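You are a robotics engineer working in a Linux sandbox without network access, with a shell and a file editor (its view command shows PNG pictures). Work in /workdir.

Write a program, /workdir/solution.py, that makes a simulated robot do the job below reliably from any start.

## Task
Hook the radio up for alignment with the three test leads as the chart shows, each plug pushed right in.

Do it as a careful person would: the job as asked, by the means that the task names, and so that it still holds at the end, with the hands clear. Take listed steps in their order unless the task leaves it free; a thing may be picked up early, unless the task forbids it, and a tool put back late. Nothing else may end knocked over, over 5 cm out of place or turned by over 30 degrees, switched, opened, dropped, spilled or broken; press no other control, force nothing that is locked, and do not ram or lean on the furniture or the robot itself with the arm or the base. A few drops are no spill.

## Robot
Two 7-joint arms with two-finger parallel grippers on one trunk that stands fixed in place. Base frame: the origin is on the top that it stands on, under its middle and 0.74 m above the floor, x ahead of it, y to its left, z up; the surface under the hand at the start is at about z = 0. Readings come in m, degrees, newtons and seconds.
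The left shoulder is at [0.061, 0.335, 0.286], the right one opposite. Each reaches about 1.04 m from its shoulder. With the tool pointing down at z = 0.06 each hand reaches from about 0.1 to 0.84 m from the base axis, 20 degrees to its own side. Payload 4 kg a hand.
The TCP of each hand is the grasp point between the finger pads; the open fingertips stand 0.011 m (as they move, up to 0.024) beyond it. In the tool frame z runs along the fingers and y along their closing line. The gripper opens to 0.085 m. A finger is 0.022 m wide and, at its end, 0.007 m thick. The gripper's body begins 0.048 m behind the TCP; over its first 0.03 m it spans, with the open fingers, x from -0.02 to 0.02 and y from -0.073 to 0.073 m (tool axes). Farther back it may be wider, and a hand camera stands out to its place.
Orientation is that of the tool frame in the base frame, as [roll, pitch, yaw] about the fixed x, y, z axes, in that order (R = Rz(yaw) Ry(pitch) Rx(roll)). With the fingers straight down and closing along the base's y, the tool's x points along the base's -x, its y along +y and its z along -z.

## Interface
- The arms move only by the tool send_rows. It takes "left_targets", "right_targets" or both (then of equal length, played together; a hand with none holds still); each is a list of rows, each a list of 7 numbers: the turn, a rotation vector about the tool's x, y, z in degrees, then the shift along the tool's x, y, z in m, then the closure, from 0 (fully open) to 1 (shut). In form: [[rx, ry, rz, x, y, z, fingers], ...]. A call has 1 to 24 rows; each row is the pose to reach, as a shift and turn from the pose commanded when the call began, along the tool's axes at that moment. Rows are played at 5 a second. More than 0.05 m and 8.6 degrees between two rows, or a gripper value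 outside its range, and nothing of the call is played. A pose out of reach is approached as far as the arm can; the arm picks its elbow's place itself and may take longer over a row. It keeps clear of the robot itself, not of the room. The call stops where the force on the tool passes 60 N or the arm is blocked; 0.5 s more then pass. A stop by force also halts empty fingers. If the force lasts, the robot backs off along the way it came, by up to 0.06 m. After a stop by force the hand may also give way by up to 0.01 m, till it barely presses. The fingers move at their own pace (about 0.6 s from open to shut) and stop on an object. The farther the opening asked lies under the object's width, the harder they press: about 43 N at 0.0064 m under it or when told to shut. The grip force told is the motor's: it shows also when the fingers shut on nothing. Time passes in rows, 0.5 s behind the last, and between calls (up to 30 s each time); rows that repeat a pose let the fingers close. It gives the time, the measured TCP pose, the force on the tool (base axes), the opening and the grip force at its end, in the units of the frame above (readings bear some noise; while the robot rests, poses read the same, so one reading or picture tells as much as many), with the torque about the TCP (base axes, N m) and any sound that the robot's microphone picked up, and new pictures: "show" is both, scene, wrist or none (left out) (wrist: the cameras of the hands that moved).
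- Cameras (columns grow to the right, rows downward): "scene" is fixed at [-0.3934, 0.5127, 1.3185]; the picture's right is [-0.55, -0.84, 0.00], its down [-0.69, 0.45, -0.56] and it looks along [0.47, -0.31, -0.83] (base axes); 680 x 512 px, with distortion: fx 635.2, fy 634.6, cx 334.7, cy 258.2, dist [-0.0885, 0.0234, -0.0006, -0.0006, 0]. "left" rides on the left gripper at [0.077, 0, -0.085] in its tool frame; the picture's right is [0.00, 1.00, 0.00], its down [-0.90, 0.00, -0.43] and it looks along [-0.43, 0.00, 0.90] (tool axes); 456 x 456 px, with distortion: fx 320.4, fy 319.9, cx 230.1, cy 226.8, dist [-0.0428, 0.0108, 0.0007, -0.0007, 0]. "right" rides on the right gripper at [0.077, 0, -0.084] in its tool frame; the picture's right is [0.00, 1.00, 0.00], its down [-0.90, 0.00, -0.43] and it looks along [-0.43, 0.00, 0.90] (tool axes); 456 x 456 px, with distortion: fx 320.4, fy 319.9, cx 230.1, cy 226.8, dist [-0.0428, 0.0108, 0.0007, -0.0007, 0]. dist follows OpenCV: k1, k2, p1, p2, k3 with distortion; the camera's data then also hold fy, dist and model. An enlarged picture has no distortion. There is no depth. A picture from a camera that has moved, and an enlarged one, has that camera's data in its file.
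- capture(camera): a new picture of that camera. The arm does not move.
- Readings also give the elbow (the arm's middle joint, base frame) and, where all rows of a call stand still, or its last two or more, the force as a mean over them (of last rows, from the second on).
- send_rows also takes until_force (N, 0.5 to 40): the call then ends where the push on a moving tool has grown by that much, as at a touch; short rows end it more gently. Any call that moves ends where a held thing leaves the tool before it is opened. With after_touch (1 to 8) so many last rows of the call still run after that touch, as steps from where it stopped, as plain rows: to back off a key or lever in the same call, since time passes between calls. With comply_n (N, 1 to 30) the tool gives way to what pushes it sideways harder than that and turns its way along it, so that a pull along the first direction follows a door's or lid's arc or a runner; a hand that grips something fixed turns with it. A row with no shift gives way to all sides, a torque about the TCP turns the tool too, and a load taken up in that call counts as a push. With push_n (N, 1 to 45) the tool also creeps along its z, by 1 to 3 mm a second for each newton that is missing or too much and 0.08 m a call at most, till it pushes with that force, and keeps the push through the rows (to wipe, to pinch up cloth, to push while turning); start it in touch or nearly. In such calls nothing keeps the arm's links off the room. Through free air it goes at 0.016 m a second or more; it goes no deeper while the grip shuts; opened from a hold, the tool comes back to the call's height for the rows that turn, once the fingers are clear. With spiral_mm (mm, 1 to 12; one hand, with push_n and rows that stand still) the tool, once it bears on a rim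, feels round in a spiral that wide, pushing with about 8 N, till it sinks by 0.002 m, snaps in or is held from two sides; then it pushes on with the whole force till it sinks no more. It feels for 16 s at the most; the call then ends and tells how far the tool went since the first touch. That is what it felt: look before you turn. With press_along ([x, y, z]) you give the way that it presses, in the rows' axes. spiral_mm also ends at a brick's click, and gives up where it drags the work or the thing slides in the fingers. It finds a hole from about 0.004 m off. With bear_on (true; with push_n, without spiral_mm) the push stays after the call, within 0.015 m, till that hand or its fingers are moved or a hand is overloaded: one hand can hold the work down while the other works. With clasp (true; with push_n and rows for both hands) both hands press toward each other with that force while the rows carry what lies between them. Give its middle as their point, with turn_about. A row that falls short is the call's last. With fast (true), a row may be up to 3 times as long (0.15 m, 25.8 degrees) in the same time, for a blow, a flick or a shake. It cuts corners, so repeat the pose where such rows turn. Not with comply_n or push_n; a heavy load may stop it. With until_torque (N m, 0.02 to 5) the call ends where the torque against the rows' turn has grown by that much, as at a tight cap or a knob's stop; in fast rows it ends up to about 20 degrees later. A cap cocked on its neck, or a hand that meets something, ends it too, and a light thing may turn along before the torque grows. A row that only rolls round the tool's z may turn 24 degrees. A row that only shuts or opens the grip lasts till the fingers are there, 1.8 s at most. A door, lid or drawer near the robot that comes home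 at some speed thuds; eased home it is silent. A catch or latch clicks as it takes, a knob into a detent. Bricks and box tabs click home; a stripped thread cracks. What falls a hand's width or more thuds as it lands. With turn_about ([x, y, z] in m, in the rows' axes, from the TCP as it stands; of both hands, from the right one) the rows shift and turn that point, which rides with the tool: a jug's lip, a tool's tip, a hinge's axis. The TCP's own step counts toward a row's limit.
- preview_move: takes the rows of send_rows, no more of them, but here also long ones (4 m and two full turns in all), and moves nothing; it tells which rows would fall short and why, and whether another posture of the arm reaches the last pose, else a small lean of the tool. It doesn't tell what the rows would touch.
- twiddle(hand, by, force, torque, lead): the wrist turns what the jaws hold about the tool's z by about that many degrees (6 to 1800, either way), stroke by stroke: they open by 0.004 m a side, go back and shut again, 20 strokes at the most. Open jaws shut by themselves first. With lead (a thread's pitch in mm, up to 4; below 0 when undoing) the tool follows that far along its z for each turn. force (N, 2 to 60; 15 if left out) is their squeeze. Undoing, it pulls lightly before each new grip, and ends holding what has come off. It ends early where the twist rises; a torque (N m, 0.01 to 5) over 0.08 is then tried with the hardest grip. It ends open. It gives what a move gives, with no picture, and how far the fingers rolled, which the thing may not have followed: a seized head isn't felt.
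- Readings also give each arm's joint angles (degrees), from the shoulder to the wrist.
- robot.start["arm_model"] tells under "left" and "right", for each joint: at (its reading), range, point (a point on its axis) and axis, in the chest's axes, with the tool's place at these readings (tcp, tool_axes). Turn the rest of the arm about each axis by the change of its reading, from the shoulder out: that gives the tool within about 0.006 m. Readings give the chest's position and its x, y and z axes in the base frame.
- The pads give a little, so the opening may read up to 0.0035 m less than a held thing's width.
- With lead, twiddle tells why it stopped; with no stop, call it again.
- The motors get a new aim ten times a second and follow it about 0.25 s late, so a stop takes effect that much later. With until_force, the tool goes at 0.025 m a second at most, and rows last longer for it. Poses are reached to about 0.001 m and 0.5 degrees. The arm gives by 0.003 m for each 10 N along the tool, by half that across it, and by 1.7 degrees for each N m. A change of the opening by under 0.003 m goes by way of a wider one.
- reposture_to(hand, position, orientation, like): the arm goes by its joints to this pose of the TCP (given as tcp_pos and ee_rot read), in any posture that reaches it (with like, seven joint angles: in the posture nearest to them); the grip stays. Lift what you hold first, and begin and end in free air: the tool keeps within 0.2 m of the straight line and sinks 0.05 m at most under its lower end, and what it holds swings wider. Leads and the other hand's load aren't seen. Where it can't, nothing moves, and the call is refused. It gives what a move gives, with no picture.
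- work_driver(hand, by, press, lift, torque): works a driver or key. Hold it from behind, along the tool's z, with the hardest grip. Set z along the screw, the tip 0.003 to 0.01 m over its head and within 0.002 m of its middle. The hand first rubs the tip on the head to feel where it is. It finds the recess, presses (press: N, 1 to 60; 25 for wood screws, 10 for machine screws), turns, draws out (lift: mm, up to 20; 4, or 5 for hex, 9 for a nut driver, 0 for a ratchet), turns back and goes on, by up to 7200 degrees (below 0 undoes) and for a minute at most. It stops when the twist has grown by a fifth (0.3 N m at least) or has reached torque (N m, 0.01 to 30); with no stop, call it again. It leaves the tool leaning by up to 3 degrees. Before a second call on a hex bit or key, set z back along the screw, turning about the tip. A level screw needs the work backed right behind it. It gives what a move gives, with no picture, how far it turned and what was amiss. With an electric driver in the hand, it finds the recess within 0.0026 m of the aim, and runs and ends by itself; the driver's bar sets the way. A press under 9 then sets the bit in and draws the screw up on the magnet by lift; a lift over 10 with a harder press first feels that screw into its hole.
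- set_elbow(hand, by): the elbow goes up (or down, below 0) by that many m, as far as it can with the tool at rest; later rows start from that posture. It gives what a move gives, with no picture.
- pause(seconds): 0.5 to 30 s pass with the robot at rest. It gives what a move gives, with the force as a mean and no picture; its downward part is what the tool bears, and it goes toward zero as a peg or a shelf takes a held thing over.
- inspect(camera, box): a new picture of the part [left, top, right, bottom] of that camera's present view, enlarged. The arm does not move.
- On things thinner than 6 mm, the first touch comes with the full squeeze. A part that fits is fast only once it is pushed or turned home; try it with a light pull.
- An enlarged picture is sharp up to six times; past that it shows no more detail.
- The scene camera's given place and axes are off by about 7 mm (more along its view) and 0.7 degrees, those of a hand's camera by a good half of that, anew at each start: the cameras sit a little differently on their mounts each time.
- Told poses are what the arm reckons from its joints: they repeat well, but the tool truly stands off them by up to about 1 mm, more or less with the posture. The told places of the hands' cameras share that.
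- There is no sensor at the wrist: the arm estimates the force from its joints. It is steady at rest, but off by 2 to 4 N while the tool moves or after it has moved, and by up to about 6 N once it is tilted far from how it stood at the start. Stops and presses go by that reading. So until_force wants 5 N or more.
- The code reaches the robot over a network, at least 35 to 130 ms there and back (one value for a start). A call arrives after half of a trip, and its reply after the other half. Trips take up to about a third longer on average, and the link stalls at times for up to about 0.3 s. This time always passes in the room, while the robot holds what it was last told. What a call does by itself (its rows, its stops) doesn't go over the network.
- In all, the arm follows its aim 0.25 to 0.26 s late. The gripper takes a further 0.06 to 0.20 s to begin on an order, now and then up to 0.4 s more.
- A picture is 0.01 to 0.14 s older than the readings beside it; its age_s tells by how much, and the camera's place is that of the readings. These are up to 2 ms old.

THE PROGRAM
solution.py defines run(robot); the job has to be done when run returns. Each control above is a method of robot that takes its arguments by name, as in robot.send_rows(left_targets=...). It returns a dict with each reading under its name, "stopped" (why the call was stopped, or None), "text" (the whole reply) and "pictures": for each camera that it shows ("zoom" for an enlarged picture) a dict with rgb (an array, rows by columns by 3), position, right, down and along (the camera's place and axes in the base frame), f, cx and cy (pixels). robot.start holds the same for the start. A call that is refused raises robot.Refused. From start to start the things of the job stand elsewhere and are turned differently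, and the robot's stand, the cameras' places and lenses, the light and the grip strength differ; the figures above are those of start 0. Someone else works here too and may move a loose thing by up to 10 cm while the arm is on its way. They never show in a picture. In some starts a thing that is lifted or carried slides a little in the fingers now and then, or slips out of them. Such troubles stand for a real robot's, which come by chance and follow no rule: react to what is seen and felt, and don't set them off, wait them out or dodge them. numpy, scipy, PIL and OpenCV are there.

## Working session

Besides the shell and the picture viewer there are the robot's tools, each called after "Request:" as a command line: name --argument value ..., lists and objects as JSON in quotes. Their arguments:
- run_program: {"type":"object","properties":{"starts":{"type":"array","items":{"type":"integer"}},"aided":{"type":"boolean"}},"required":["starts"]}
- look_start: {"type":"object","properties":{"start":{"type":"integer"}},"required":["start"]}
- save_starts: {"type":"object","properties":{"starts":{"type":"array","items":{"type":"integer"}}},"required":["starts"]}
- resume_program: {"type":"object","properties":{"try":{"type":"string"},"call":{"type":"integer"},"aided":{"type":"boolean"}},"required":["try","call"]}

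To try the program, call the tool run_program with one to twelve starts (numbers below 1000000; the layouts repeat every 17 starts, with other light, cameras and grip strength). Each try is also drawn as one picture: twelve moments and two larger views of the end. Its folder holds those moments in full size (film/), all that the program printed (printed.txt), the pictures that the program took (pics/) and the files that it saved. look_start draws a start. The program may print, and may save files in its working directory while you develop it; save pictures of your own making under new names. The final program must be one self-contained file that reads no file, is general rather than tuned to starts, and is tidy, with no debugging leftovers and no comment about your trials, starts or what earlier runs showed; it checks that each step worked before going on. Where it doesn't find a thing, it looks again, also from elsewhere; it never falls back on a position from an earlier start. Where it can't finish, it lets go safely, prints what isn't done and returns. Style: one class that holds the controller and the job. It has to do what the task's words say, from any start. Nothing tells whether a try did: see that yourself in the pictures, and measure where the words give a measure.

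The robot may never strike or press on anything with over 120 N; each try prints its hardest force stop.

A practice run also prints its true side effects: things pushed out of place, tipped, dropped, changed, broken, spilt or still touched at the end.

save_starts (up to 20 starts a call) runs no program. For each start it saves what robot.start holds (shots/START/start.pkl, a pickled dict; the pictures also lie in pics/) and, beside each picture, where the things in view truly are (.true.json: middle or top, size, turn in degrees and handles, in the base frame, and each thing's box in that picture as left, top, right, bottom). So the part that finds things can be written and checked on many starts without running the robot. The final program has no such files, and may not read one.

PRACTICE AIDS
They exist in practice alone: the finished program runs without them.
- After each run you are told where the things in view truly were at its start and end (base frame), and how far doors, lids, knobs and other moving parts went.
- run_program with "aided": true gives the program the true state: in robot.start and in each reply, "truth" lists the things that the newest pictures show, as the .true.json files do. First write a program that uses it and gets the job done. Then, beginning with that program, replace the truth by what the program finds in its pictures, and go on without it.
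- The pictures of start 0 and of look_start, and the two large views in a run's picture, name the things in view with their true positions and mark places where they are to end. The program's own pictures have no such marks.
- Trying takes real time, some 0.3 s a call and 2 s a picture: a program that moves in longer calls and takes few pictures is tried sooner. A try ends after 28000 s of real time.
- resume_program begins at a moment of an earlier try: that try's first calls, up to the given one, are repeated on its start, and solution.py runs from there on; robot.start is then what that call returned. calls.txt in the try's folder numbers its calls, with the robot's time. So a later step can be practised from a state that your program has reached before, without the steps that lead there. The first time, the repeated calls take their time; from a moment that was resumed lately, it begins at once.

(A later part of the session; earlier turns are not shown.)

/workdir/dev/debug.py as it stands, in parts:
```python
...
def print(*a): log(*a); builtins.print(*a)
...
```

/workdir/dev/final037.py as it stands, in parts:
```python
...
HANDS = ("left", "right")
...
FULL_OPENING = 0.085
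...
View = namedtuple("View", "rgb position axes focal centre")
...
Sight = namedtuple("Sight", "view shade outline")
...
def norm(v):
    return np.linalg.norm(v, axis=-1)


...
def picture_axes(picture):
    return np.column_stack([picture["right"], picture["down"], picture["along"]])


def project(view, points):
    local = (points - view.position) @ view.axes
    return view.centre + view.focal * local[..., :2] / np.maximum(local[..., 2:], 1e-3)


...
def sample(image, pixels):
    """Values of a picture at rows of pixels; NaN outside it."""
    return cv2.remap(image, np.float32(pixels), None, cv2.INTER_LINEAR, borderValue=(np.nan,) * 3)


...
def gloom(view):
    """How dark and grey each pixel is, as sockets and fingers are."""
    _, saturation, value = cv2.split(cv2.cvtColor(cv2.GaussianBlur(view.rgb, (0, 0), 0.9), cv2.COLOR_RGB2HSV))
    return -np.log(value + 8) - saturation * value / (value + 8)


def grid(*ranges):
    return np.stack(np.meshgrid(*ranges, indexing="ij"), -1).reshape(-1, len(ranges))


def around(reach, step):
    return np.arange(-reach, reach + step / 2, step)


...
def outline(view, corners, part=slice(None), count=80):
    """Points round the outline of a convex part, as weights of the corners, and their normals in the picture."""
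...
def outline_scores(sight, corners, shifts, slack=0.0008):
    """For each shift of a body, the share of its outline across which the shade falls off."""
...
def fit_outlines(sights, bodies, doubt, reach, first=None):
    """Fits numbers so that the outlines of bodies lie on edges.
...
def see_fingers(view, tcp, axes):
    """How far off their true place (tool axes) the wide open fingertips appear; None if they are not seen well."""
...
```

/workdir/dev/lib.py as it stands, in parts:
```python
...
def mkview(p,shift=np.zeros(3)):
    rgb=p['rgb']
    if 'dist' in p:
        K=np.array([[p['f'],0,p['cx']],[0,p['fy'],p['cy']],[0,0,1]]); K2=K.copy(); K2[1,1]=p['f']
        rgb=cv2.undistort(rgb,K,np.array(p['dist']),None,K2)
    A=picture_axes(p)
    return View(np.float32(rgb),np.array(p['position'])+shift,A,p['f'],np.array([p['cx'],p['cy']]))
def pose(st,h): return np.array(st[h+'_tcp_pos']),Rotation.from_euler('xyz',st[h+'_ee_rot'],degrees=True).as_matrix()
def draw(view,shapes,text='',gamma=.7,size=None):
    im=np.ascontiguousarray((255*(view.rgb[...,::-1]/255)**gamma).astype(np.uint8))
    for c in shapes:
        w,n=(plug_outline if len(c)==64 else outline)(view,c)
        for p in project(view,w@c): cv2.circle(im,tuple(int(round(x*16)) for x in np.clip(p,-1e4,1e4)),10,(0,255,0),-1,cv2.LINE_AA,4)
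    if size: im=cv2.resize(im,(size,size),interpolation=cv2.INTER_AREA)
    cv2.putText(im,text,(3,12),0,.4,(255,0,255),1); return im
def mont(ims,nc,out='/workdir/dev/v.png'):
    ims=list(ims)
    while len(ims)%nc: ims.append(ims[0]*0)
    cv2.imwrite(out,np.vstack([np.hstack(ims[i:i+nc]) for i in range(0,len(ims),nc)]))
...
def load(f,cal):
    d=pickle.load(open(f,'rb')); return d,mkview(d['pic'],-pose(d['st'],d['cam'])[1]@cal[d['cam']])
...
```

View /workdir/dev/v.png

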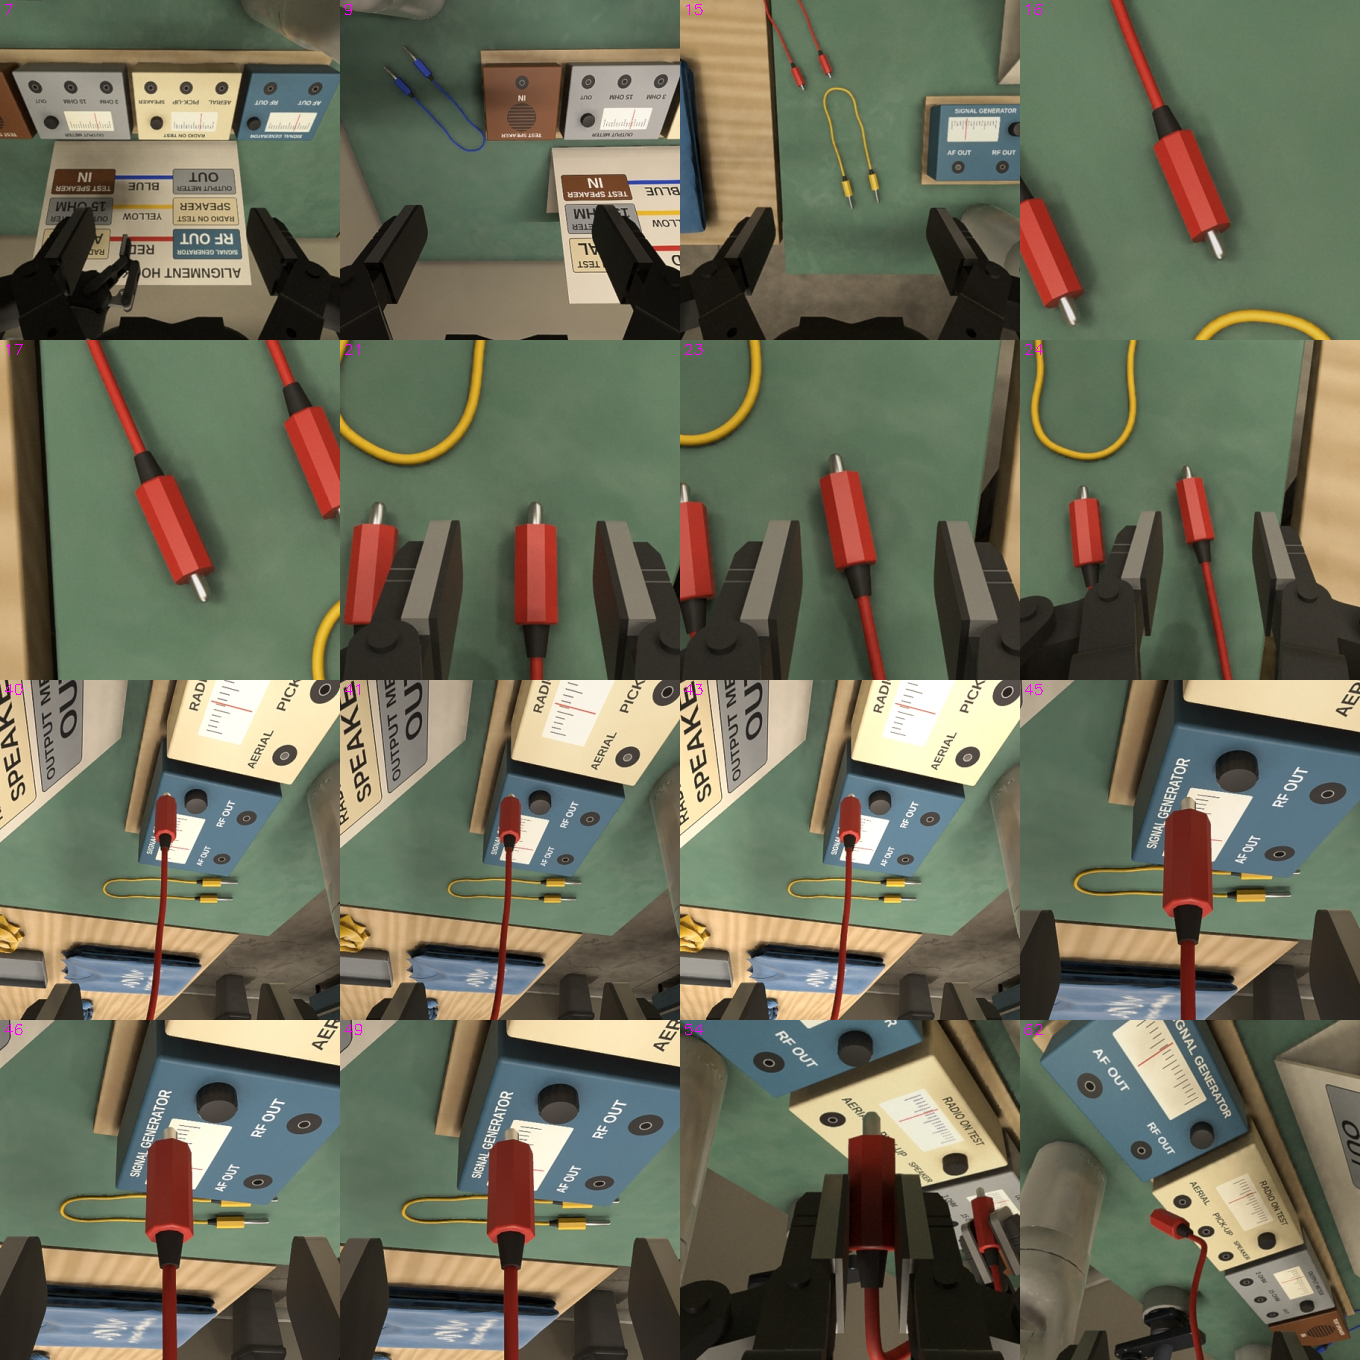

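```bash
cd /workdir && ls -l dev/v.png solution.py dev/final037.py
```

```text
-rw-r--r-- 1 agent agent   85600 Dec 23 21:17 dev/final037.py
-rw-r--r-- 1 agent agent 2507891 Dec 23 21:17 dev/v.png
-rw-r--r-- 1 agent agent   85600 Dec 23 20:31 solution.py
```

```bash
cd /workdir && cat > /tmp/c.py <<'E'
exec(open('/workdir/dev/lib.py').read())
R='/workdir/runs/037_start90004/pics/'
print(open(R+'000_left.json').read())
st=pickle.load(open('/workdir/shots/6/start.pkl','rb'))
for n,h in ((7,'left'),(9,'right')):
    p0=json.load(open(R+f'000_{h}.json')); tcp,A=pose(st,h); place=A.T@(p0['position']-tcp); cam=A.T@picture_axes(p0); print(place*1000)
    p=json.load(open(R+f'{n:03d}_zoom.json')); p['rgb']=cv2.imread(R+f'{n:03d}_zoom.png')[...,::-1]; v=mkview(p)
    A=v.axes@cam.T; tcp=v.position-A@place
    print(h,see_fingers(v,tcp,A)*1000)
E
python3 /tmp/c.py; cat runs/0[23]*/log.txt | grep see_fingers | python3 -c "
import sys,re,numpy as np
L=sys.stdin.read().splitlines(); print(len(L),sum('None' in l for l in L))
a=np.array([[float(x) for x in re.findall(r'-?\d+\.\d*',l)] for l in L if 'None' not in l]); print(a.mean(0),a.std(0),np.abs(a).max(0)); print(np.sort(np.linalg.norm(a,axis=1))[-8:])"
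```

```text
{"position": [-0.0154, 0.6761, 0.427], "right": [-0.0026, 1.0, -0.0021], "down": [0.9028, 0.0033, 0.43], "along": [0.43, -0.0008, -0.9028], "f": 320.4, "cx": 230.1, "cy": 226.8, "fy": 319.9, "dist": [-0.0428, 0.0108, 0.0007, -0.0007, 0], "model": "radial", "age_s": 0.028}
[  77.7   -0.  -101.1]
left [-2.5  -0.2  -9.43]
[ 78.5   8.7 -30.4]
170 1
[ 0.62721893 -0.25088757  1.18816568] [3.24866362 2.40093962 4.48036897] [ 8.8  7.1 12.7]
[10.24353455 10.98407939 11.29114697 11.3868345  11.67818479 12.51239386
 13.92659327 14.78208375]Traceback (most recent call last):
  File "/tmp/c.py", line 9, in <module>
    print(h,see_fingers(v,tcp,A)*1000)
            ~~~~~~~~~~~~~~~~~~~~^~~~~
TypeError: unsupported operand type(s) for *: 'NoneType' and 'int'
```

Request:
save_starts --starts '[90004]'

```text
shots/90004: start.pkl, pics/000_scene.true.json, pics/000_right.true.json, pics/000_left.true.json
```

```bash
cd /workdir && cat > /tmp/c.py <<'E'
exec(open('/workdir/dev/lib.py').read())
R='/workdir/runs/037_start90004/pics/'
st=pickle.load(open('/workdir/shots/90004/start.pkl','rb'))
edge = np.array([(-10.7, 0, -35), (-10.7, 0, -3.3), (-9.7, 0, -1), (-7.4, 0, 0), (7.4, 0, 0), (9.7, 0, -1),(9.7, 6, -1)]) / 1000 + [0, FULL_OPENING / 2, 0.011]
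ims=[]
for ns,h in (((7,15,0),'left'),((9,0),'right')):
    p0=st['pictures'][h]; tcp0,A0=pose(st,h); place=A0.T@(p0['position']-tcp0); cam=A0.T@picture_axes(p0); print(place*1000,tcp0)
    for n in ns:
        if n:
            p=json.load(open(R+f'{n:03d}_zoom.json')); p['rgb']=cv2.imread(R+f'{n:03d}_zoom.png')[...,::-1]
        else: p=p0
        v=mkview(p); A=v.axes@cam.T; tcp=v.position-A@place
        e=see_fingers(v,tcp,A); print(h,n,None if e is None else e*1000)
        if h=='left': ims.append(draw(v,[tcp+(edge*[1,s,1]+e)@A.T for s in (-1,1)],str(n),.45))
mont(ims,3)
E
python3 /tmp/c.py; ls -l dev/v.png
```

```text
[ 76.7   -0.07 -82.7 ] [0.06 0.68 0.34]
left 7 [ 8.87 -6.02  4.12]
left 15 [-3.35 -0.51  8.94]
left 0 [-3.45 -0.45  8.93]
[ 76.9  -0.7 -82.9] [0.37 0.06 0.25]
right 9 [ 4.09 -1.8   0.25]
right 0 [ 4.03 -1.79  0.28]
-rw-r--r-- 1 agent agent 836590 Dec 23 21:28 dev/v.png
```

View /workdir/dev/v.png

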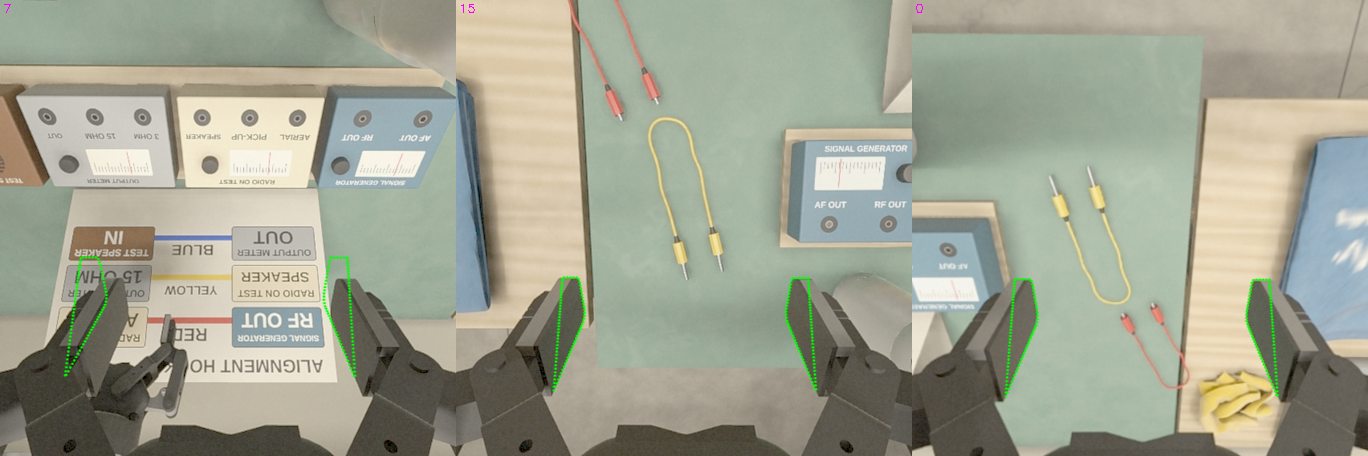

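```bash
cd /workdir && cat > dev/fingtest.py <<'E'
exec(open('/workdir/dev/lib.py').read())
import collections
def see2(view, tcp, axes):
    edge = np.array([(-10.7, 0, -35), (-10.7, 0, -3.3), (-9.7, 0, -1), (-7.4, 0, 0), (7.4, 0, 0), (9.7, 0, -1),
                     (9.7, 6, -1)]) / 1000 + [0, FULL_OPENING / 2, 0.011]
    fingers, sight = [tcp + (edge * [1, side, 1]) @ axes.T for side in (-1, 1)], Sight(view, gloom(view), outline)
    shifts = grid(around(0.011, 0.001), around(0.011, 0.001), around(0.021, 0.0015)) @ view.axes.T
    s=sum(outline_scores(sight, finger, shifts) for finger in fingers)
    inside = np.vstack([0.8 * finger + 0.2 * finger.mean(0) for finger in fingers])
    dark = sample(sight.shade, project(view, inside + shifts[:, None])).mean(1)
    out=[]
    for w in (0,1):
        first = shifts[(s+w*dark).argmax()]
        roll = np.outer([-1, 1], view.axes[:, 1])[:, None]
        numbers, shares = fit_outlines([sight] * 2, lambda numbers: fingers + numbers[:3] + numbers[3] * roll,
                                   [0.005, 0.005, 0.005, 0.0005], 0.0005, np.r_[first, 0])
        t=s+w*dark; far=norm((shifts-first)@view.axes*[1,1,.4])>.004
        out.append(np.r_[numbers[:3] @ axes*1000,shares.min(),t.max()-t[far].max()])
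    return np.array(out)
R='/workdir/runs/037_start90004/pics/'
st=pickle.load(open('/workdir/shots/90004/start.pkl','rb'))
p0=st['pictures']['left']; tcp0,A0=pose(st,'left'); place=A0.T@(p0['position']-tcp0); cam=A0.T@picture_axes(p0)
p=json.load(open(R+'007_zoom.json')); p['rgb']=cv2.imread(R+'007_zoom.png')[...,::-1]; v=mkview(p); A=v.axes@cam.T; print(see2(v,v.position-A@place,A))
res=[]
for D in sorted(glob.glob('/workdir/runs/029_start*')+glob.glob('/workdir/runs/03[46]_start*')):
    for h in HANDS:
        E=[];F=[]
        for f in sorted(glob.glob(f'{D}/d*_survey_{h}.pkl')+glob.glob(f'{D}/d*_search_{h}.pkl')):
            d=pickle.load(open(f,'rb'))
            if d['target'] is not None: continue
            if not E: told=d['mounts'][h][0]
            tcp,A=pose(d['st'],h); v=View(*d['view']); v=v._replace(rgb=np.float32(v.rgb),position=tcp+A@told)
            E.append(see2(v,tcp,A)); F.append(f)
        E=np.array(E); med=np.median(E[:,:,:3].reshape(-1,3),0)
        for e,f in zip(E,F):
            dev=norm(e[:,:3]-med); res.append(np.r_[dev,e[:,3],e[:,4]])
            if dev.max()>1 or e[:,3].min()<.3: print(f[-42:],res[-1])
res=np.array(res); print(len(res)); print(np.percentile(res,[0,1,5,50,95,99,100],axis=0))
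E
python3 dev/fingtest.py
```

```text
[[  6.4   -9.81 -22.9    0.06    nan]
 [  6.4   -9.81 -22.9    0.06    nan]]
r/runs/029_start18005/d005_survey_left.pkl [1.82 1.82 0.01 0.01  nan  nan]
r/runs/029_start18005/d012_search_left.pkl [0.24 0.24 0.02 0.02  nan  nan]
r/runs/029_start18005/d164_search_left.pkl [2.69 2.69 0.07 0.07  nan  nan]
/runs/029_start18005/d008_survey_right.pkl [1.05 1.05 0.02 0.02  nan  nan]
/runs/029_start18005/d085_search_right.pkl [1.05 1.05 0.07 0.07  nan  nan]
r/runs/029_start31000/d002_survey_left.pkl [2.36 2.36 0.05 0.05  nan  nan]
r/runs/029_start31000/d082_search_left.pkl [3.27 3.27 0.07 0.07  nan  nan]
r/runs/029_start31000/d156_search_left.pkl [2.53 2.53 0.05 0.05  nan  nan]
/runs/029_start31000/d004_survey_right.pkl [2.22 2.22 0.08 0.08  nan  nan]
/runs/029_start31000/d008_search_right.pkl [2.22 2.22 0.06 0.06  nan  nan]
r/runs/029_start32001/d005_survey_left.pkl [0.26 0.26 0.07 0.07  nan  nan]
r/runs/029_start32001/d012_search_left.pkl [2.25 2.25 0.02 0.02  nan  nan]
r/runs/029_start32001/d164_search_left.pkl [1.97 1.97 0.02 0.02  nan  nan]
/runs/029_start32001/d008_survey_right.pkl [0.85 0.85 0.04 0.04  nan  nan]
/runs/029_start32001/d087_search_right.pkl [0.85 0.85 0.03 0.03  nan  nan]
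r/runs/029_start33002/d002_survey_left.pkl [2.13 2.13 0.03 0.03  nan  nan]
r/runs/029_start33002/d090_search_left.pkl [0.87 0.87 0.05 0.05  nan  nan]
r/runs/029_start33002/d161_search_left.pkl [2.5  2.5  0.03 0.03  nan  nan]
/runs/029_start33002/d004_survey_right.pkl [1.54 1.54 0.07 0.07  nan  nan]
/runs/029_start33002/d008_search_right.pkl [1.54 1.54 0.06 0.06  nan  nan]
r/runs/029_start34003/d005_survey_left.pkl [3.23 3.23 0.03 0.03  nan  nan]
r/runs/029_start34003/d086_search_left.pkl [0.   0.   0.06 0.06  nan  nan]
r/runs/029_start34003/d156_search_left.pkl [1.81 1.81 0.1  0.1   nan  nan]
/runs/029_start34003/d008_survey_right.pkl [2.55 2.55 0.03 0.03  nan  nan]
/runs/029_start34003/d012_search_right.pkl [2.55 2.55 0.08 0.08  nan  nan]
r/runs/029_start35004/d002_survey_left.pkl [4.18 4.18 0.05 0.05  nan  nan]
r/runs/029_start35004/d083_search_left.pkl [4.3  4.3  0.06 0.06  nan  nan]
r/runs/029_start35004/d159_search_left.pkl [1.27 1.27 0.07 0.07  nan  nan]
r/runs/029_start35004/d168_search_left.pkl [1.07 1.07 0.04 0.04  nan  nan]
r/runs/029_start35004/d177_search_left.pkl [1.09 1.09 0.05 0.05  nan  nan]
r/runs/029_start35004/d186_search_left.pkl [1.28 1.28 0.02 0.02  nan  nan]
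r/runs/029_start35004/d195_search_left.pkl [0.49 0.49 0.03 0.03  nan  nan]
r/runs/029_start35004/d204_search_left.pkl [1.12 1.12 0.06 0.06  nan  nan]
r/runs/029_start35004/d213_search_left.pkl [0.72 0.72 0.03 0.03  nan  nan]
r/runs/029_start35004/d222_search_left.pkl [2.08 2.08 0.05 0.05  nan  nan]
r/runs/029_start35004/d231_search_left.pkl [2.31 2.31 0.04 0.04  nan  nan]
r/runs/029_start35004/d240_search_left.pkl [0.17 0.17 0.03 0.03  nan  nan]
r/runs/029_start35004/d249_search_left.pkl [1.82 1.82 0.02 0.02  nan  nan]
r/runs/029_start35004/d258_search_left.pkl [2.87 2.87 0.02 0.02  nan  nan]
r/runs/029_start35004/d271_search_left.pkl [0.97 0.97 0.04 0.04  nan  nan]
r/runs/029_start35004/d280_search_left.pkl [1.82 1.82 0.01 0.01  nan  nan]
/runs/029_start35004/d004_survey_right.pkl [0.27 0.27 0.03 0.03  nan  nan]
/runs/029_start35004/d007_search_right.pkl [0.27 0.27 0.06 0.06  nan  nan]
r/runs/029_start36005/d002_survey_left.pkl [9.24 9.24 0.05 0.05  nan  nan]
r/runs/029_start36005/d080_search_left.pkl [6.84 6.84 0.01 0.01  nan  nan]
r/runs/029_start36005/d153_search_left.pkl [0.   0.   0.09 0.09  nan  nan]
/runs/029_start36005/d004_survey_right.pkl [1.66 1.66 0.05 0.05  nan  nan]
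/runs/029_start36005/d007_search_right.pkl [1.66 1.66 0.06 0.06  nan  nan]
r/runs/029_start37006/d002_survey_left.pkl [1.95 1.95 0.06 0.06  nan  nan]
r/runs/029_start37006/d085_search_left.pkl [2.89 2.89 0.07 0.07  nan  nan]
r/runs/029_start37006/d159_search_left.pkl [1.03 1.03 0.07 0.07  nan  nan]
/runs/029_start37006/d004_survey_right.pkl [1.09 1.09 0.06 0.06  nan  nan]
/runs/029_start37006/d007_search_right.pkl [1.09 1.09 0.08 0.08  nan  nan]
r/runs/029_start38007/d002_survey_left.pkl [1.05 1.05 0.01 0.01  nan  nan]
r/runs/029_start38007/d089_search_left.pkl [0.27 0.27 0.07 0.07  nan  nan]
r/runs/029_start38007/d170_search_left.pkl [0.21 0.21 0.07 0.07  nan  nan]
/runs/029_start38007/d004_survey_right.pkl [1.04 1.04 0.03 0.03  nan  nan]
/runs/029_start38007/d007_search_right.pkl [1.04 1.04 0.03 0.03  nan  nan]
r/runs/029_start39008/d002_survey_left.pkl [4.17 4.17 0.05 0.05  nan  nan]
r/runs/029_start39008/d087_search_left.pkl [0.   0.   0.06 0.06  nan  nan]
r/runs/029_start39008/d164_search_left.pkl [0.5  0.5  0.06 0.06  nan  nan]
/runs/029_start39008/d007_survey_right.pkl [2.72 2.72 0.05 0.05  nan  nan]
/runs/029_start39008/d011_search_right.pkl [2.72 2.72 0.06 0.06  nan  nan]
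r/runs/029_start40009/d005_survey_left.pkl [1.35 1.35 0.06 0.06  nan  nan]
r/runs/029_start40009/d012_search_left.pkl [0.14 0.14 0.01 0.01  nan  nan]
r/runs/029_start40009/d158_search_left.pkl [0.54 0.54 0.04 0.04  nan  nan]
/runs/029_start40009/d008_survey_right.pkl [1.77 1.77 0.05 0.05  nan  nan]
/runs/029_start40009/d086_search_right.pkl [1.77 1.77 0.05 0.05  nan  nan]
r/runs/029_start41010/d005_survey_left.pkl [1.27 1.27 0.03 0.03  nan  nan]
r/runs/029_start41010/d011_search_left.pkl [3.55 3.55 0.01 0.01  nan  nan]
r/runs/029_start41010/d176_search_left.pkl [7.59 7.59 0.   0.    nan  nan]
/runs/029_start41010/d007_survey_right.pkl [1.4  1.4  0.02 0.02  nan  nan]
/runs/029_start41010/d087_search_right.pkl [1.4  1.4  0.09 0.09  nan  nan]
r/runs/034_start50015/d002_survey_left.pkl [15.02 15.02  0.07  0.07   nan   nan]
r/runs/034_start50015/d084_search_left.pkl [2.42 2.42 0.06 0.06  nan  nan]
r/runs/034_start50015/d101_search_left.pkl [2.01 2.01 0.07 0.07  nan  nan]
r/runs/034_start50015/d185_search_left.pkl [1.17 1.17 0.05 0.05  nan  nan]
/runs/034_start50015/d004_survey_right.pkl [5.11 5.11 0.01 0.01  nan  nan]
/runs/034_start50015/d007_search_right.pkl [5.11 5.11 0.09 0.09  nan  nan]
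r/runs/034_start51001/d002_survey_left.pkl [3.78 3.78 0.09 0.09  nan  nan]
r/runs/034_start51001/d082_search_left.pkl [2.33 2.33 0.08 0.08  nan  nan]
r/runs/034_start51001/d099_search_left.pkl [3.01 3.01 0.06 0.06  nan  nan]
r/runs/034_start51001/d181_search_left.pkl [0.96 0.96 0.07 0.07  nan  nan]
/runs/034_start51001/d004_survey_right.pkl [1.45 1.45 0.04 0.04  nan  nan]
/runs/034_start51001/d008_search_right.pkl [1.45 1.45 0.03 0.03  nan  nan]
r/runs/034_start52004/d002_survey_left.pkl [4.9  4.9  0.05 0.05  nan  nan]
r/runs/034_start52004/d084_search_left.pkl [6.31 6.31 0.   0.    nan  nan]
r/runs/034_start52004/d101_search_left.pkl [6.05 6.05 0.06 0.06  nan  nan]
r/runs/034_start52004/d178_search_left.pkl [7.14 7.14 0.06 0.06  nan  nan]
/runs/034_start52004/d004_survey_right.pkl [0.59 0.59 0.04 0.04  nan  nan]
/runs/034_start52004/d007_search_right.pkl [0.59 0.59 0.11 0.11  nan  nan]
r/runs/034_start53009/d005_survey_left.pkl [2.54 2.54 0.03 0.03  nan  nan]
r/runs/034_start53009/d090_search_left.pkl [0.87 0.87 0.04 0.04  nan  nan]
r/runs/034_start53009/d105_search_left.pkl [0.66 0.66 0.02 0.02  nan  nan]
r/runs/034_start53009/d175_search_left.pkl [2.53 2.53 0.03 0.03  nan  nan]
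/runs/034_start53009/d008_survey_right.pkl [0.63 0.63 0.05 0.05  nan  nan]
/runs/034_start53009/d012_search_right.pkl [0.63 0.63 0.03 0.03  nan  nan]
r/runs/034_start54012/d005_survey_left.pkl [7.57 7.57 0.09 0.09  nan  nan]
r/runs/034_start54012/d091_search_left.pkl [4.63 4.63 0.04 0.04  nan  nan]
r/runs/034_start54012/d106_search_left.pkl [2.72 2.72 0.   0.    nan  nan]
r/runs/034_start54012/d181_search_left.pkl [2.72 2.72 0.04 0.04  nan  nan]
/runs/034_start54012/d007_survey_right.pkl [0.61 0.61 0.06 0.06  nan  nan]
/runs/034_start54012/d011_search_right.pkl [0.61 0.61 0.06 0.06  nan  nan]
r/runs/034_start55015/d005_survey_left.pkl [1.73 1.73 0.01 0.01  nan  nan]
r/runs/034_start55015/d084_search_left.pkl [0.04 0.04 0.02 0.02  nan  nan]
r/runs/034_start55015/d089_search_left.pkl [0.68 0.68 0.06 0.06  nan  nan]
r/runs/034_start55015/d095_search_left.pkl [0.45 0.45 0.03 0.03  nan  nan]
r/runs/034_start55015/d103_search_left.pkl [0.55 0.55 0.06 0.06  nan  nan]
r/runs/034_start55015/d107_search_left.pkl [1.3  1.3  0.02 0.02  nan  nan]
r/runs/034_start55015/d113_search_left.pkl [0.76 0.76 0.05 0.05  nan  nan]
r/runs/034_start55015/d120_search_left.pkl [1.27 1.27 0.04 0.04  nan  nan]
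r/runs/034_start55015/d195_search_left.pkl [0.57 0.57 0.06 0.06  nan  nan]
r/runs/034_start55015/d200_search_left.pkl [1.75 1.75 0.02 0.02  nan  nan]
r/runs/034_start55015/d206_search_left.pkl [1.28 1.28 0.05 0.05  nan  nan]
/runs/034_start55015/d007_survey_right.pkl [4.27 4.27 0.09 0.09  nan  nan]
/runs/034_start55015/d011_search_right.pkl [0.17 0.17 0.04 0.04  nan  nan]
/runs/034_start55015/d087_search_right.pkl [1.88 1.88 0.05 0.05  nan  nan]
/runs/034_start55015/d092_search_right.pkl [3.08 3.08 0.12 0.12  nan  nan]
/runs/034_start55015/d097_search_right.pkl [0.59 0.59 0.05 0.05  nan  nan]
/runs/034_start55015/d100_search_right.pkl [3.   3.   0.11 0.11  nan  nan]
/runs/034_start55015/d105_search_right.pkl [0.06 0.06 0.04 0.04  nan  nan]
/runs/034_start55015/d110_search_right.pkl [3.49 3.49 0.1  0.1   nan  nan]
/runs/034_start55015/d115_search_right.pkl [0.19 0.19 0.05 0.05  nan  nan]
/runs/034_start55015/d117_search_right.pkl [0.81 0.81 0.09 0.09  nan  nan]
/runs/034_start55015/d198_search_right.pkl [1.64 1.64 0.04 0.04  nan  nan]
/runs/034_start55015/d203_search_right.pkl [2.1  2.1  0.05 0.05  nan  nan]
r/runs/034_start56015/d002_survey_left.pkl [2.95 2.95 0.02 0.02  nan  nan]
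r/runs/034_start56015/d081_search_left.pkl [3.82 3.82 0.03 0.03  nan  nan]
r/runs/034_start56015/d159_search_left.pkl [0.67 0.67 0.06 0.06  nan  nan]
/runs/034_start56015/d004_survey_right.pkl [1.55 1.55 0.08 0.08  nan  nan]
/runs/034_start56015/d008_search_right.pkl [1.55 1.55 0.01 0.01  nan  nan]
r/runs/034_start57005/d002_survey_left.pkl [1.97 1.97 0.04 0.04  nan  nan]
r/runs/034_start57005/d085_search_left.pkl [3.  3.  0.1 0.1 nan nan]
r/runs/034_start57005/d163_search_left.pkl [0.   0.   0.05 0.05  nan  nan]
/runs/034_start57005/d004_survey_right.pkl [2.08 2.08 0.06 0.06  nan  nan]
/runs/034_start57005/d008_search_right.pkl [2.08 2.08 0.02 0.02  nan  nan]
r/runs/034_start58015/d002_survey_left.pkl [0.25 0.25 0.01 0.01  nan  nan]
r/runs/034_start58015/d084_search_left.pkl [4.71 4.71 0.04 0.04  nan  nan]
r/runs/034_start58015/d155_search_left.pkl [2.67 2.67 0.08 0.08  nan  nan]
/runs/034_start58015/d004_survey_right.pkl [2.54 2.54 0.07 0.07  nan  nan]
/runs/034_start58015/d008_search_right.pkl [2.54 2.54 0.03 0.03  nan  nan]
r/runs/034_start59003/d003_survey_left.pkl [7.04 7.04 0.04 0.04  nan  nan]
r/runs/034_start59003/d081_search_left.pkl [0.72 0.72 0.05 0.05  nan  nan]
r/runs/034_start59003/d159_search_left.pkl [0.94 0.94 0.05 0.05  nan  nan]
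/runs/034_start59003/d006_survey_right.pkl [1.71 1.71 0.07 0.07  nan  nan]
/runs/034_start59003/d009_search_right.pkl [1.71 1.71 0.05 0.05  nan  nan]
r/runs/034_start60008/d002_survey_left.pkl [3.43 3.43 0.06 0.06  nan  nan]
r/runs/034_start60008/d085_search_left.pkl [0.   0.   0.05 0.05  nan  nan]
r/runs/034_start60008/d161_search_left.pkl [1.03 1.03 0.04 0.04  nan  nan]
/runs/034_start60008/d004_survey_right.pkl [1.2  1.2  0.06 0.06  nan  nan]
/runs/034_start60008/d008_search_right.pkl [1.2  1.2  0.06 0.06  nan  nan]
r/runs/034_start61003/d005_survey_left.pkl [4.   4.   0.03 0.03  nan  nan]
r/runs/034_start61003/d012_search_left.pkl [0.   0.   0.02 0.02  nan  nan]
r/runs/034_start61003/d160_search_left.pkl [11.35 11.35  0.04  0.04   nan   nan]
/runs/034_start61003/d008_survey_right.pkl [0.78 0.78 0.06 0.06  nan  nan]
/runs/034_start61003/d088_search_right.pkl [0.78 0.78 0.05 0.05  nan  nan]
r/runs/036_start62016/d002_survey_left.pkl [0.07 0.07 0.01 0.01  nan  nan]
r/runs/036_start62016/d082_search_left.pkl [3.69 3.69 0.04 0.04  nan  nan]
r/runs/036_start62016/d159_search_left.pkl [1.24 1.24 0.05 0.05  nan  nan]
/runs/036_start62016/d004_survey_right.pkl [0.45 0.45 0.05 0.05  nan  nan]
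/runs/036_start62016/d008_search_right.pkl [0.45 0.45 0.04 0.04  nan  nan]
r/runs/036_start63003/d002_survey_left.pkl [1.35 1.35 0.02 0.02  nan  nan]
r/runs/036_start63003/d084_search_left.pkl [3.76 3.76 0.05 0.05  nan  nan]
r/runs/036_start63003/d099_search_left.pkl [4.98 4.98 0.08 0.08  nan  nan]
r/runs/036_start63003/d177_search_left.pkl [0.34 0.34 0.1  0.1   nan  nan]
/runs/036_start63003/d004_survey_right.pkl [0.67 0.67 0.09 0.09  nan  nan]
/runs/036_start63003/d007_search_right.pkl [0.67 0.67 0.11 0.11  nan  nan]
r/runs/036_start64007/d005_survey_left.pkl [ 0.  0.  0.  0. nan nan]
r/runs/036_start64007/d012_search_left.pkl [2.21 2.21 0.02 0.02  nan  nan]
r/runs/036_start64007/d163_search_left.pkl [10.84 10.84  0.05  0.05   nan   nan]
/runs/036_start64007/d008_survey_right.pkl [2.54 2.54 0.08 0.08  nan  nan]
/runs/036_start64007/d086_search_right.pkl [2.54 2.54 0.08 0.08  nan  nan]
r/runs/036_start65011/d005_survey_left.pkl [1.42 1.42 0.02 0.02  nan  nan]
r/runs/036_start65011/d091_search_left.pkl [0.34 0.34 0.01 0.01  nan  nan]
r/runs/036_start65011/d106_search_left.pkl [2.1  2.1  0.05 0.05  nan  nan]
r/runs/036_start65011/d177_search_left.pkl [0.38 0.38 0.02 0.02  nan  nan]
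/runs/036_start65011/d008_survey_right.pkl [0.81 0.81 0.07 0.07  nan  nan]
/runs/036_start65011/d012_search_right.pkl [0.81 0.81 0.07 0.07  nan  nan]
r/runs/036_start66015/d005_survey_left.pkl [0.83 0.83 0.05 0.05  nan  nan]
r/runs/036_start66015/d085_search_left.pkl [1.94 1.94 0.07 0.07  nan  nan]
r/runs/036_start66015/d164_search_left.pkl [1.09 1.09 0.02 0.02  nan  nan]
/runs/036_start66015/d007_survey_right.pkl [2.66 2.66 0.01 0.01  nan  nan]
/runs/036_start66015/d011_search_right.pkl [2.66 2.66 0.07 0.07  nan  nan]
r/runs/036_start67002/d005_survey_left.pkl [2.1  2.1  0.02 0.02  nan  nan]
r/runs/036_start67002/d086_search_left.pkl [0.41 0.41 0.1  0.1   nan  nan]
r/runs/036_start67002/d165_search_left.pkl [4.43 4.43 0.03 0.03  nan  nan]
/runs/036_start67002/d007_survey_right.pkl [1.72 1.72 0.08 0.08  nan  nan]
/runs/036_start67002/d011_search_right.pkl [1.72 1.72 0.04 0.04  nan  nan]
r/runs/036_start68006/d005_survey_left.pkl [5.25 5.25 0.03 0.03  nan  nan]
r/runs/036_start68006/d012_search_left.pkl [0.46 0.46 0.04 0.04  nan  nan]
r/runs/036_start68006/d160_search_left.pkl [2.24 2.24 0.04 0.04  nan  nan]
/runs/036_start68006/d008_survey_right.pkl [0.7  0.7  0.05 0.05  nan  nan]
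/runs/036_start68006/d087_search_right.pkl [0.7  0.7  0.02 0.02  nan  nan]
r/runs/036_start69010/d005_survey_left.pkl [0.67 0.67 0.04 0.04  nan  nan]
r/runs/036_start69010/d012_search_left.pkl [2.76 2.76 0.02 0.02  nan  nan]
r/runs/036_start69010/d157_search_left.pkl [5.69 5.69 0.03 0.03  nan  nan]
/runs/036_start69010/d008_survey_right.pkl [2.45 2.45 0.1  0.1   nan  nan]
/runs/036_start69010/d085_search_right.pkl [2.45 2.45 0.03 0.03  nan  nan]
r/runs/036_start70014/d005_survey_left.pkl [1.29 1.29 0.06 0.06  nan  nan]
r/runs/036_start70014/d012_search_left.pkl [1.88 1.88 0.03 0.03  nan  nan]
r/runs/036_start70014/d158_search_left.pkl [2.92 2.92 0.04 0.04  nan  nan]
/runs/036_start70014/d008_survey_right.pkl [1.93 1.93 0.05 0.05  nan  nan]
/runs/036_start70014/d087_search_right.pkl [1.93 1.93 0.07 0.07  nan  nan]
r/runs/036_start71001/d002_survey_left.pkl [1.07 1.07 0.07 0.07  nan  nan]
r/runs/036_start71001/d083_search_left.pkl [1.36 1.36 0.09 0.09  nan  nan]
r/runs/036_start71001/d158_search_left.pkl [0.   0.   0.09 0.09  nan  nan]
/runs/036_start71001/d004_survey_right.pkl [3.28 3.28 0.06 0.06  nan  nan]
/runs/036_start71001/d008_search_right.pkl [3.28 3.28 0.01 0.01  nan  nan]
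r/runs/036_start72005/d002_survey_left.pkl [0.39 0.39 0.02 0.02  nan  nan]
r/runs/036_start72005/d090_search_left.pkl [0.5  0.5  0.06 0.06  nan  nan]
r/runs/036_start72005/d171_search_left.pkl [0.17 0.17 0.09 0.09  nan  nan]
/runs/036_start72005/d007_survey_right.pkl [1.89 1.89 0.05 0.05  nan  nan]
/runs/036_start72005/d011_search_right.pkl [1.89 1.89 0.06 0.06  nan  nan]
r/runs/036_start73009/d002_survey_left.pkl [0.81 0.81 0.02 0.02  nan  nan]
r/runs/036_start73009/d081_search_left.pkl [0.44 0.44 0.06 0.06  nan  nan]
r/runs/036_start73009/d153_search_left.pkl [0.04 0.04 0.06 0.06  nan  nan]
/runs/036_start73009/d004_survey_right.pkl [1.4  1.4  0.04 0.04  nan  nan]
/runs/036_start73009/d008_search_right.pkl [1.4  1.4  0.05 0.05  nan  nan]
218
[[ 0.    0.    0.    0.     nan   nan]
 [ 0.    0.    0.    0.     nan   nan]
 [ 0.06  0.06  0.01  0.01   nan   nan]
 [ 1.55  1.55  0.05  0.05   nan   nan]
 [ 5.74  5.74  0.09  0.09   nan   nan]
 [10.56 10.56  0.11  0.11   nan   nan]
 [15.02 15.02  0.12  0.12   nan   nan]]
```

```bash
cd /workdir && cat > /tmp/d.py <<'E'
exec(open('/workdir/dev/lib.py').read())
import re,collections
B=collections.defaultdict(list); F=[]
for D in sorted(glob.glob('/workdir/runs/02[0129]_start*')+glob.glob('/workdir/runs/03[46]_start*')):
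    L=open(D+'/log.txt').read().splitlines(); n=int(D.split('start')[1]); loc=[]
    for i,l in enumerate(L):
        if ' locate ' in l:
            v=[float(x) for x in re.findall(r'-?\d+\.\d*',l)]; loc.append(v)
            if ' locate ' in L[i-1] and 'follow' in L[i-2]:
                u=loc[-2]; F.append((round(v[3],2),round(1000*norm(np.subtract(v[:2],u[:2]))),u[3],n))
    B[n%17].append(np.r_[loc[0],loc[1]])
for k in sorted(B):
    a=np.array(B[k]); print(k,len(a),(np.ptp(a,axis=0)*[1e3,1e3,1,0,1e3,1e3,1,0])[[0,1,2,4,5,6]],a[:,3].min(),a[:,7].min())
print(len(F),'false',sorted([f for f in F if f[1]>10])[-6:],'true',sorted([f for f in F if f[1]<=10])[-6:])
E
python3 /tmp/d.py
```

```text
0 5 [3.  4.  0.4 3.  5.  0.6] 0.82 0.69
1 7 [4.  5.  0.6 6.  6.  1.3] 0.85 0.73
2 5 [3.  2.  0.  4.  1.  0.6] 0.81 0.77
3 7 [5.  5.  0.3 6.  4.  1.5] 0.76 0.7
4 4 [0.  3.  0.4 2.  3.  0.1] 0.84 0.79
5 3 [3.  1.  0.  6.  5.  0.6] 0.84 0.77
6 4 [2.  3.  0.3 7.  4.  2.1] 0.85 0.75
7 4 [5.  2.  0.9 8.  2.  3.9] 0.84 0.68
8 4 [1.  1.  0.7 4.  4.  1.4] 0.82 0.75
9 4 [4.  3.  0.4 5.  5.  0.7] 0.83 0.76
10 4 [1.  4.  0.3 3.  5.  1.8] 0.84 0.77
11 4 [3.  3.  0.4 4.  3.  1.9] 0.81 0.67
12 4 [3.  2.  0.7 4.  2.  1.3] 0.83 0.78
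13 3 [2.  6.  0.6 3.  6.  0.8] 0.75 0.73
14 2 [0.  3.  0.4 1.  4.  0.5] 0.84 0.8
15 6 [2.  2.  0.3 2.  4.  1.8] 0.83 0.74
16 2 [0.  3.  0.  2.  0.  0.9] 0.84 0.76
31 false [(0.27, 85, 0.39, 34003), (0.27, 87, 0.38, 9011), (0.28, 86, 0.36, 66015), (0.35, 39, 0.38, 83), (0.41, 131, 0.36, 72005), (0.43, 145, 0.35, 39008)] true [(0.4, 0, 0.4, 4015)]
```

```bash
cd /workdir && sed -i 's/dark = sample(sight.shade, project(view, inside + shifts\[:, None\])).mean(1)/dark = np.nan_to_num(sample(sight.shade, project(view, inside + shifts[:, None])), nan=-5).mean(1)/' dev/fingtest.py && python3 dev/fingtest.py > /tmp/ft.txt 2>&1; wc -l /tmp/ft.txt; head -16 /tmp/ft.txt; echo; tail -8 /tmp/ft.txt
```

```text
10 /tmp/ft.txt
[[ 8.87 -6.02  4.12  0.27  0.  ]
 [ 9.08 -6.71 -6.74  0.23  0.04]]
218
[[0.   0.   0.36 0.36 0.02 0.09]
 [0.01 0.01 0.38 0.38 0.09 0.17]
 [0.05 0.04 0.41 0.4  0.16 0.23]
 [0.17 0.17 0.49 0.49 0.32 0.37]
 [0.58 0.59 0.53 0.53 0.4  0.46]
 [0.75 0.75 0.54 0.54 0.43 0.49]
 [0.89 0.89 0.55 0.55 0.44 0.52]]

218
[[0.   0.   0.36 0.36 0.02 0.09]
 [0.01 0.01 0.38 0.38 0.09 0.17]
 [0.05 0.04 0.41 0.4  0.16 0.23]
 [0.17 0.17 0.49 0.49 0.32 0.37]
 [0.58 0.59 0.53 0.53 0.4  0.46]
 [0.75 0.75 0.54 0.54 0.43 0.49]
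 [0.89 0.89 0.55 0.55 0.44 0.52]]
```

```bash
cd /workdir && python3 - <<'E'
s=open('/workdir/dev/fingtest.py').read()
a=s.index('def see2'); b=s.index("R='/workdir/runs/037")
s=s[:a]+'''def finger_outline(view, corners):
    weights, normals = outline(view, corners)
    free = weights[:, 0] * weights[:, 2:].sum(1) == 0
    return weights[free], normals[free]
def see2(view, tcp, axes):
    edge = np.array([(-10.7, 0, -35), (-10.7, 0, -3.3), (-9.7, 0, -1), (-7.4, 0, 0), (7.4, 0, 0), (9.7, 0, -1),
                     (9.7, 6, -1)]) / 1000 + [0, FULL_OPENING / 2, 0.011]
    fingers, sight = [tcp + (edge * [1, side, 1]) @ axes.T for side in (-1, 1)], Sight(view, gloom(view), finger_outline)
    shifts = grid(around(0.011, 0.001), around(0.011, 0.001), around(0.021, 0.0015)) @ view.axes.T
    out=[]
    for slack in (.0008,.0015):
        t=sum(outline_scores(sight, finger, shifts,slack) for finger in fingers)
        first = shifts[t.argmax()]
        roll = np.outer([-1, 1], view.axes[:, 1])[:, None]
        numbers, shares = fit_outlines([sight] * 2, lambda numbers: fingers + numbers[:3] + numbers[3] * roll,
                                   [0.005, 0.005, 0.005, 0.0005], 0.0005, np.r_[first, 0])
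        far=norm((shifts-first)@view.axes*[1,1,.4])>.004
        out.append(np.r_[numbers[:3] @ axes*1000,shares.min(),t.max()-t[far].max()])
    return np.array(out)
'''+s[b:]
open('/workdir/dev/fingtest.py','w').write(s)
E
python3 dev/fingtest.py > /tmp/ft.txt 2>&1; wc -l /tmp/ft.txt; head -6 /tmp/ft.txt; echo; tail -8 /tmp/ft.txt
```

```text
10 /tmp/ft.txt
[[-3.48 -0.44  8.9   0.65  0.14]
 [-3.48 -0.44  8.91  0.62  0.16]]
218
[[0.   0.   0.63 0.65 0.05 0.  ]
 [0.01 0.01 0.66 0.66 0.23 0.  ]
 [0.04 0.04 0.73 0.72 0.34 0.01]

218
[[0.   0.   0.63 0.65 0.05 0.  ]
 [0.01 0.01 0.66 0.66 0.23 0.  ]
 [0.04 0.04 0.73 0.72 0.34 0.01]
 [0.18 0.18 0.87 0.87 0.6  0.15]
 [0.59 0.58 0.93 0.93 0.73 0.3 ]
 [0.76 0.76 0.95 0.95 0.77 0.34]
 [0.94 0.94 0.97 0.97 0.77 0.39]]
```

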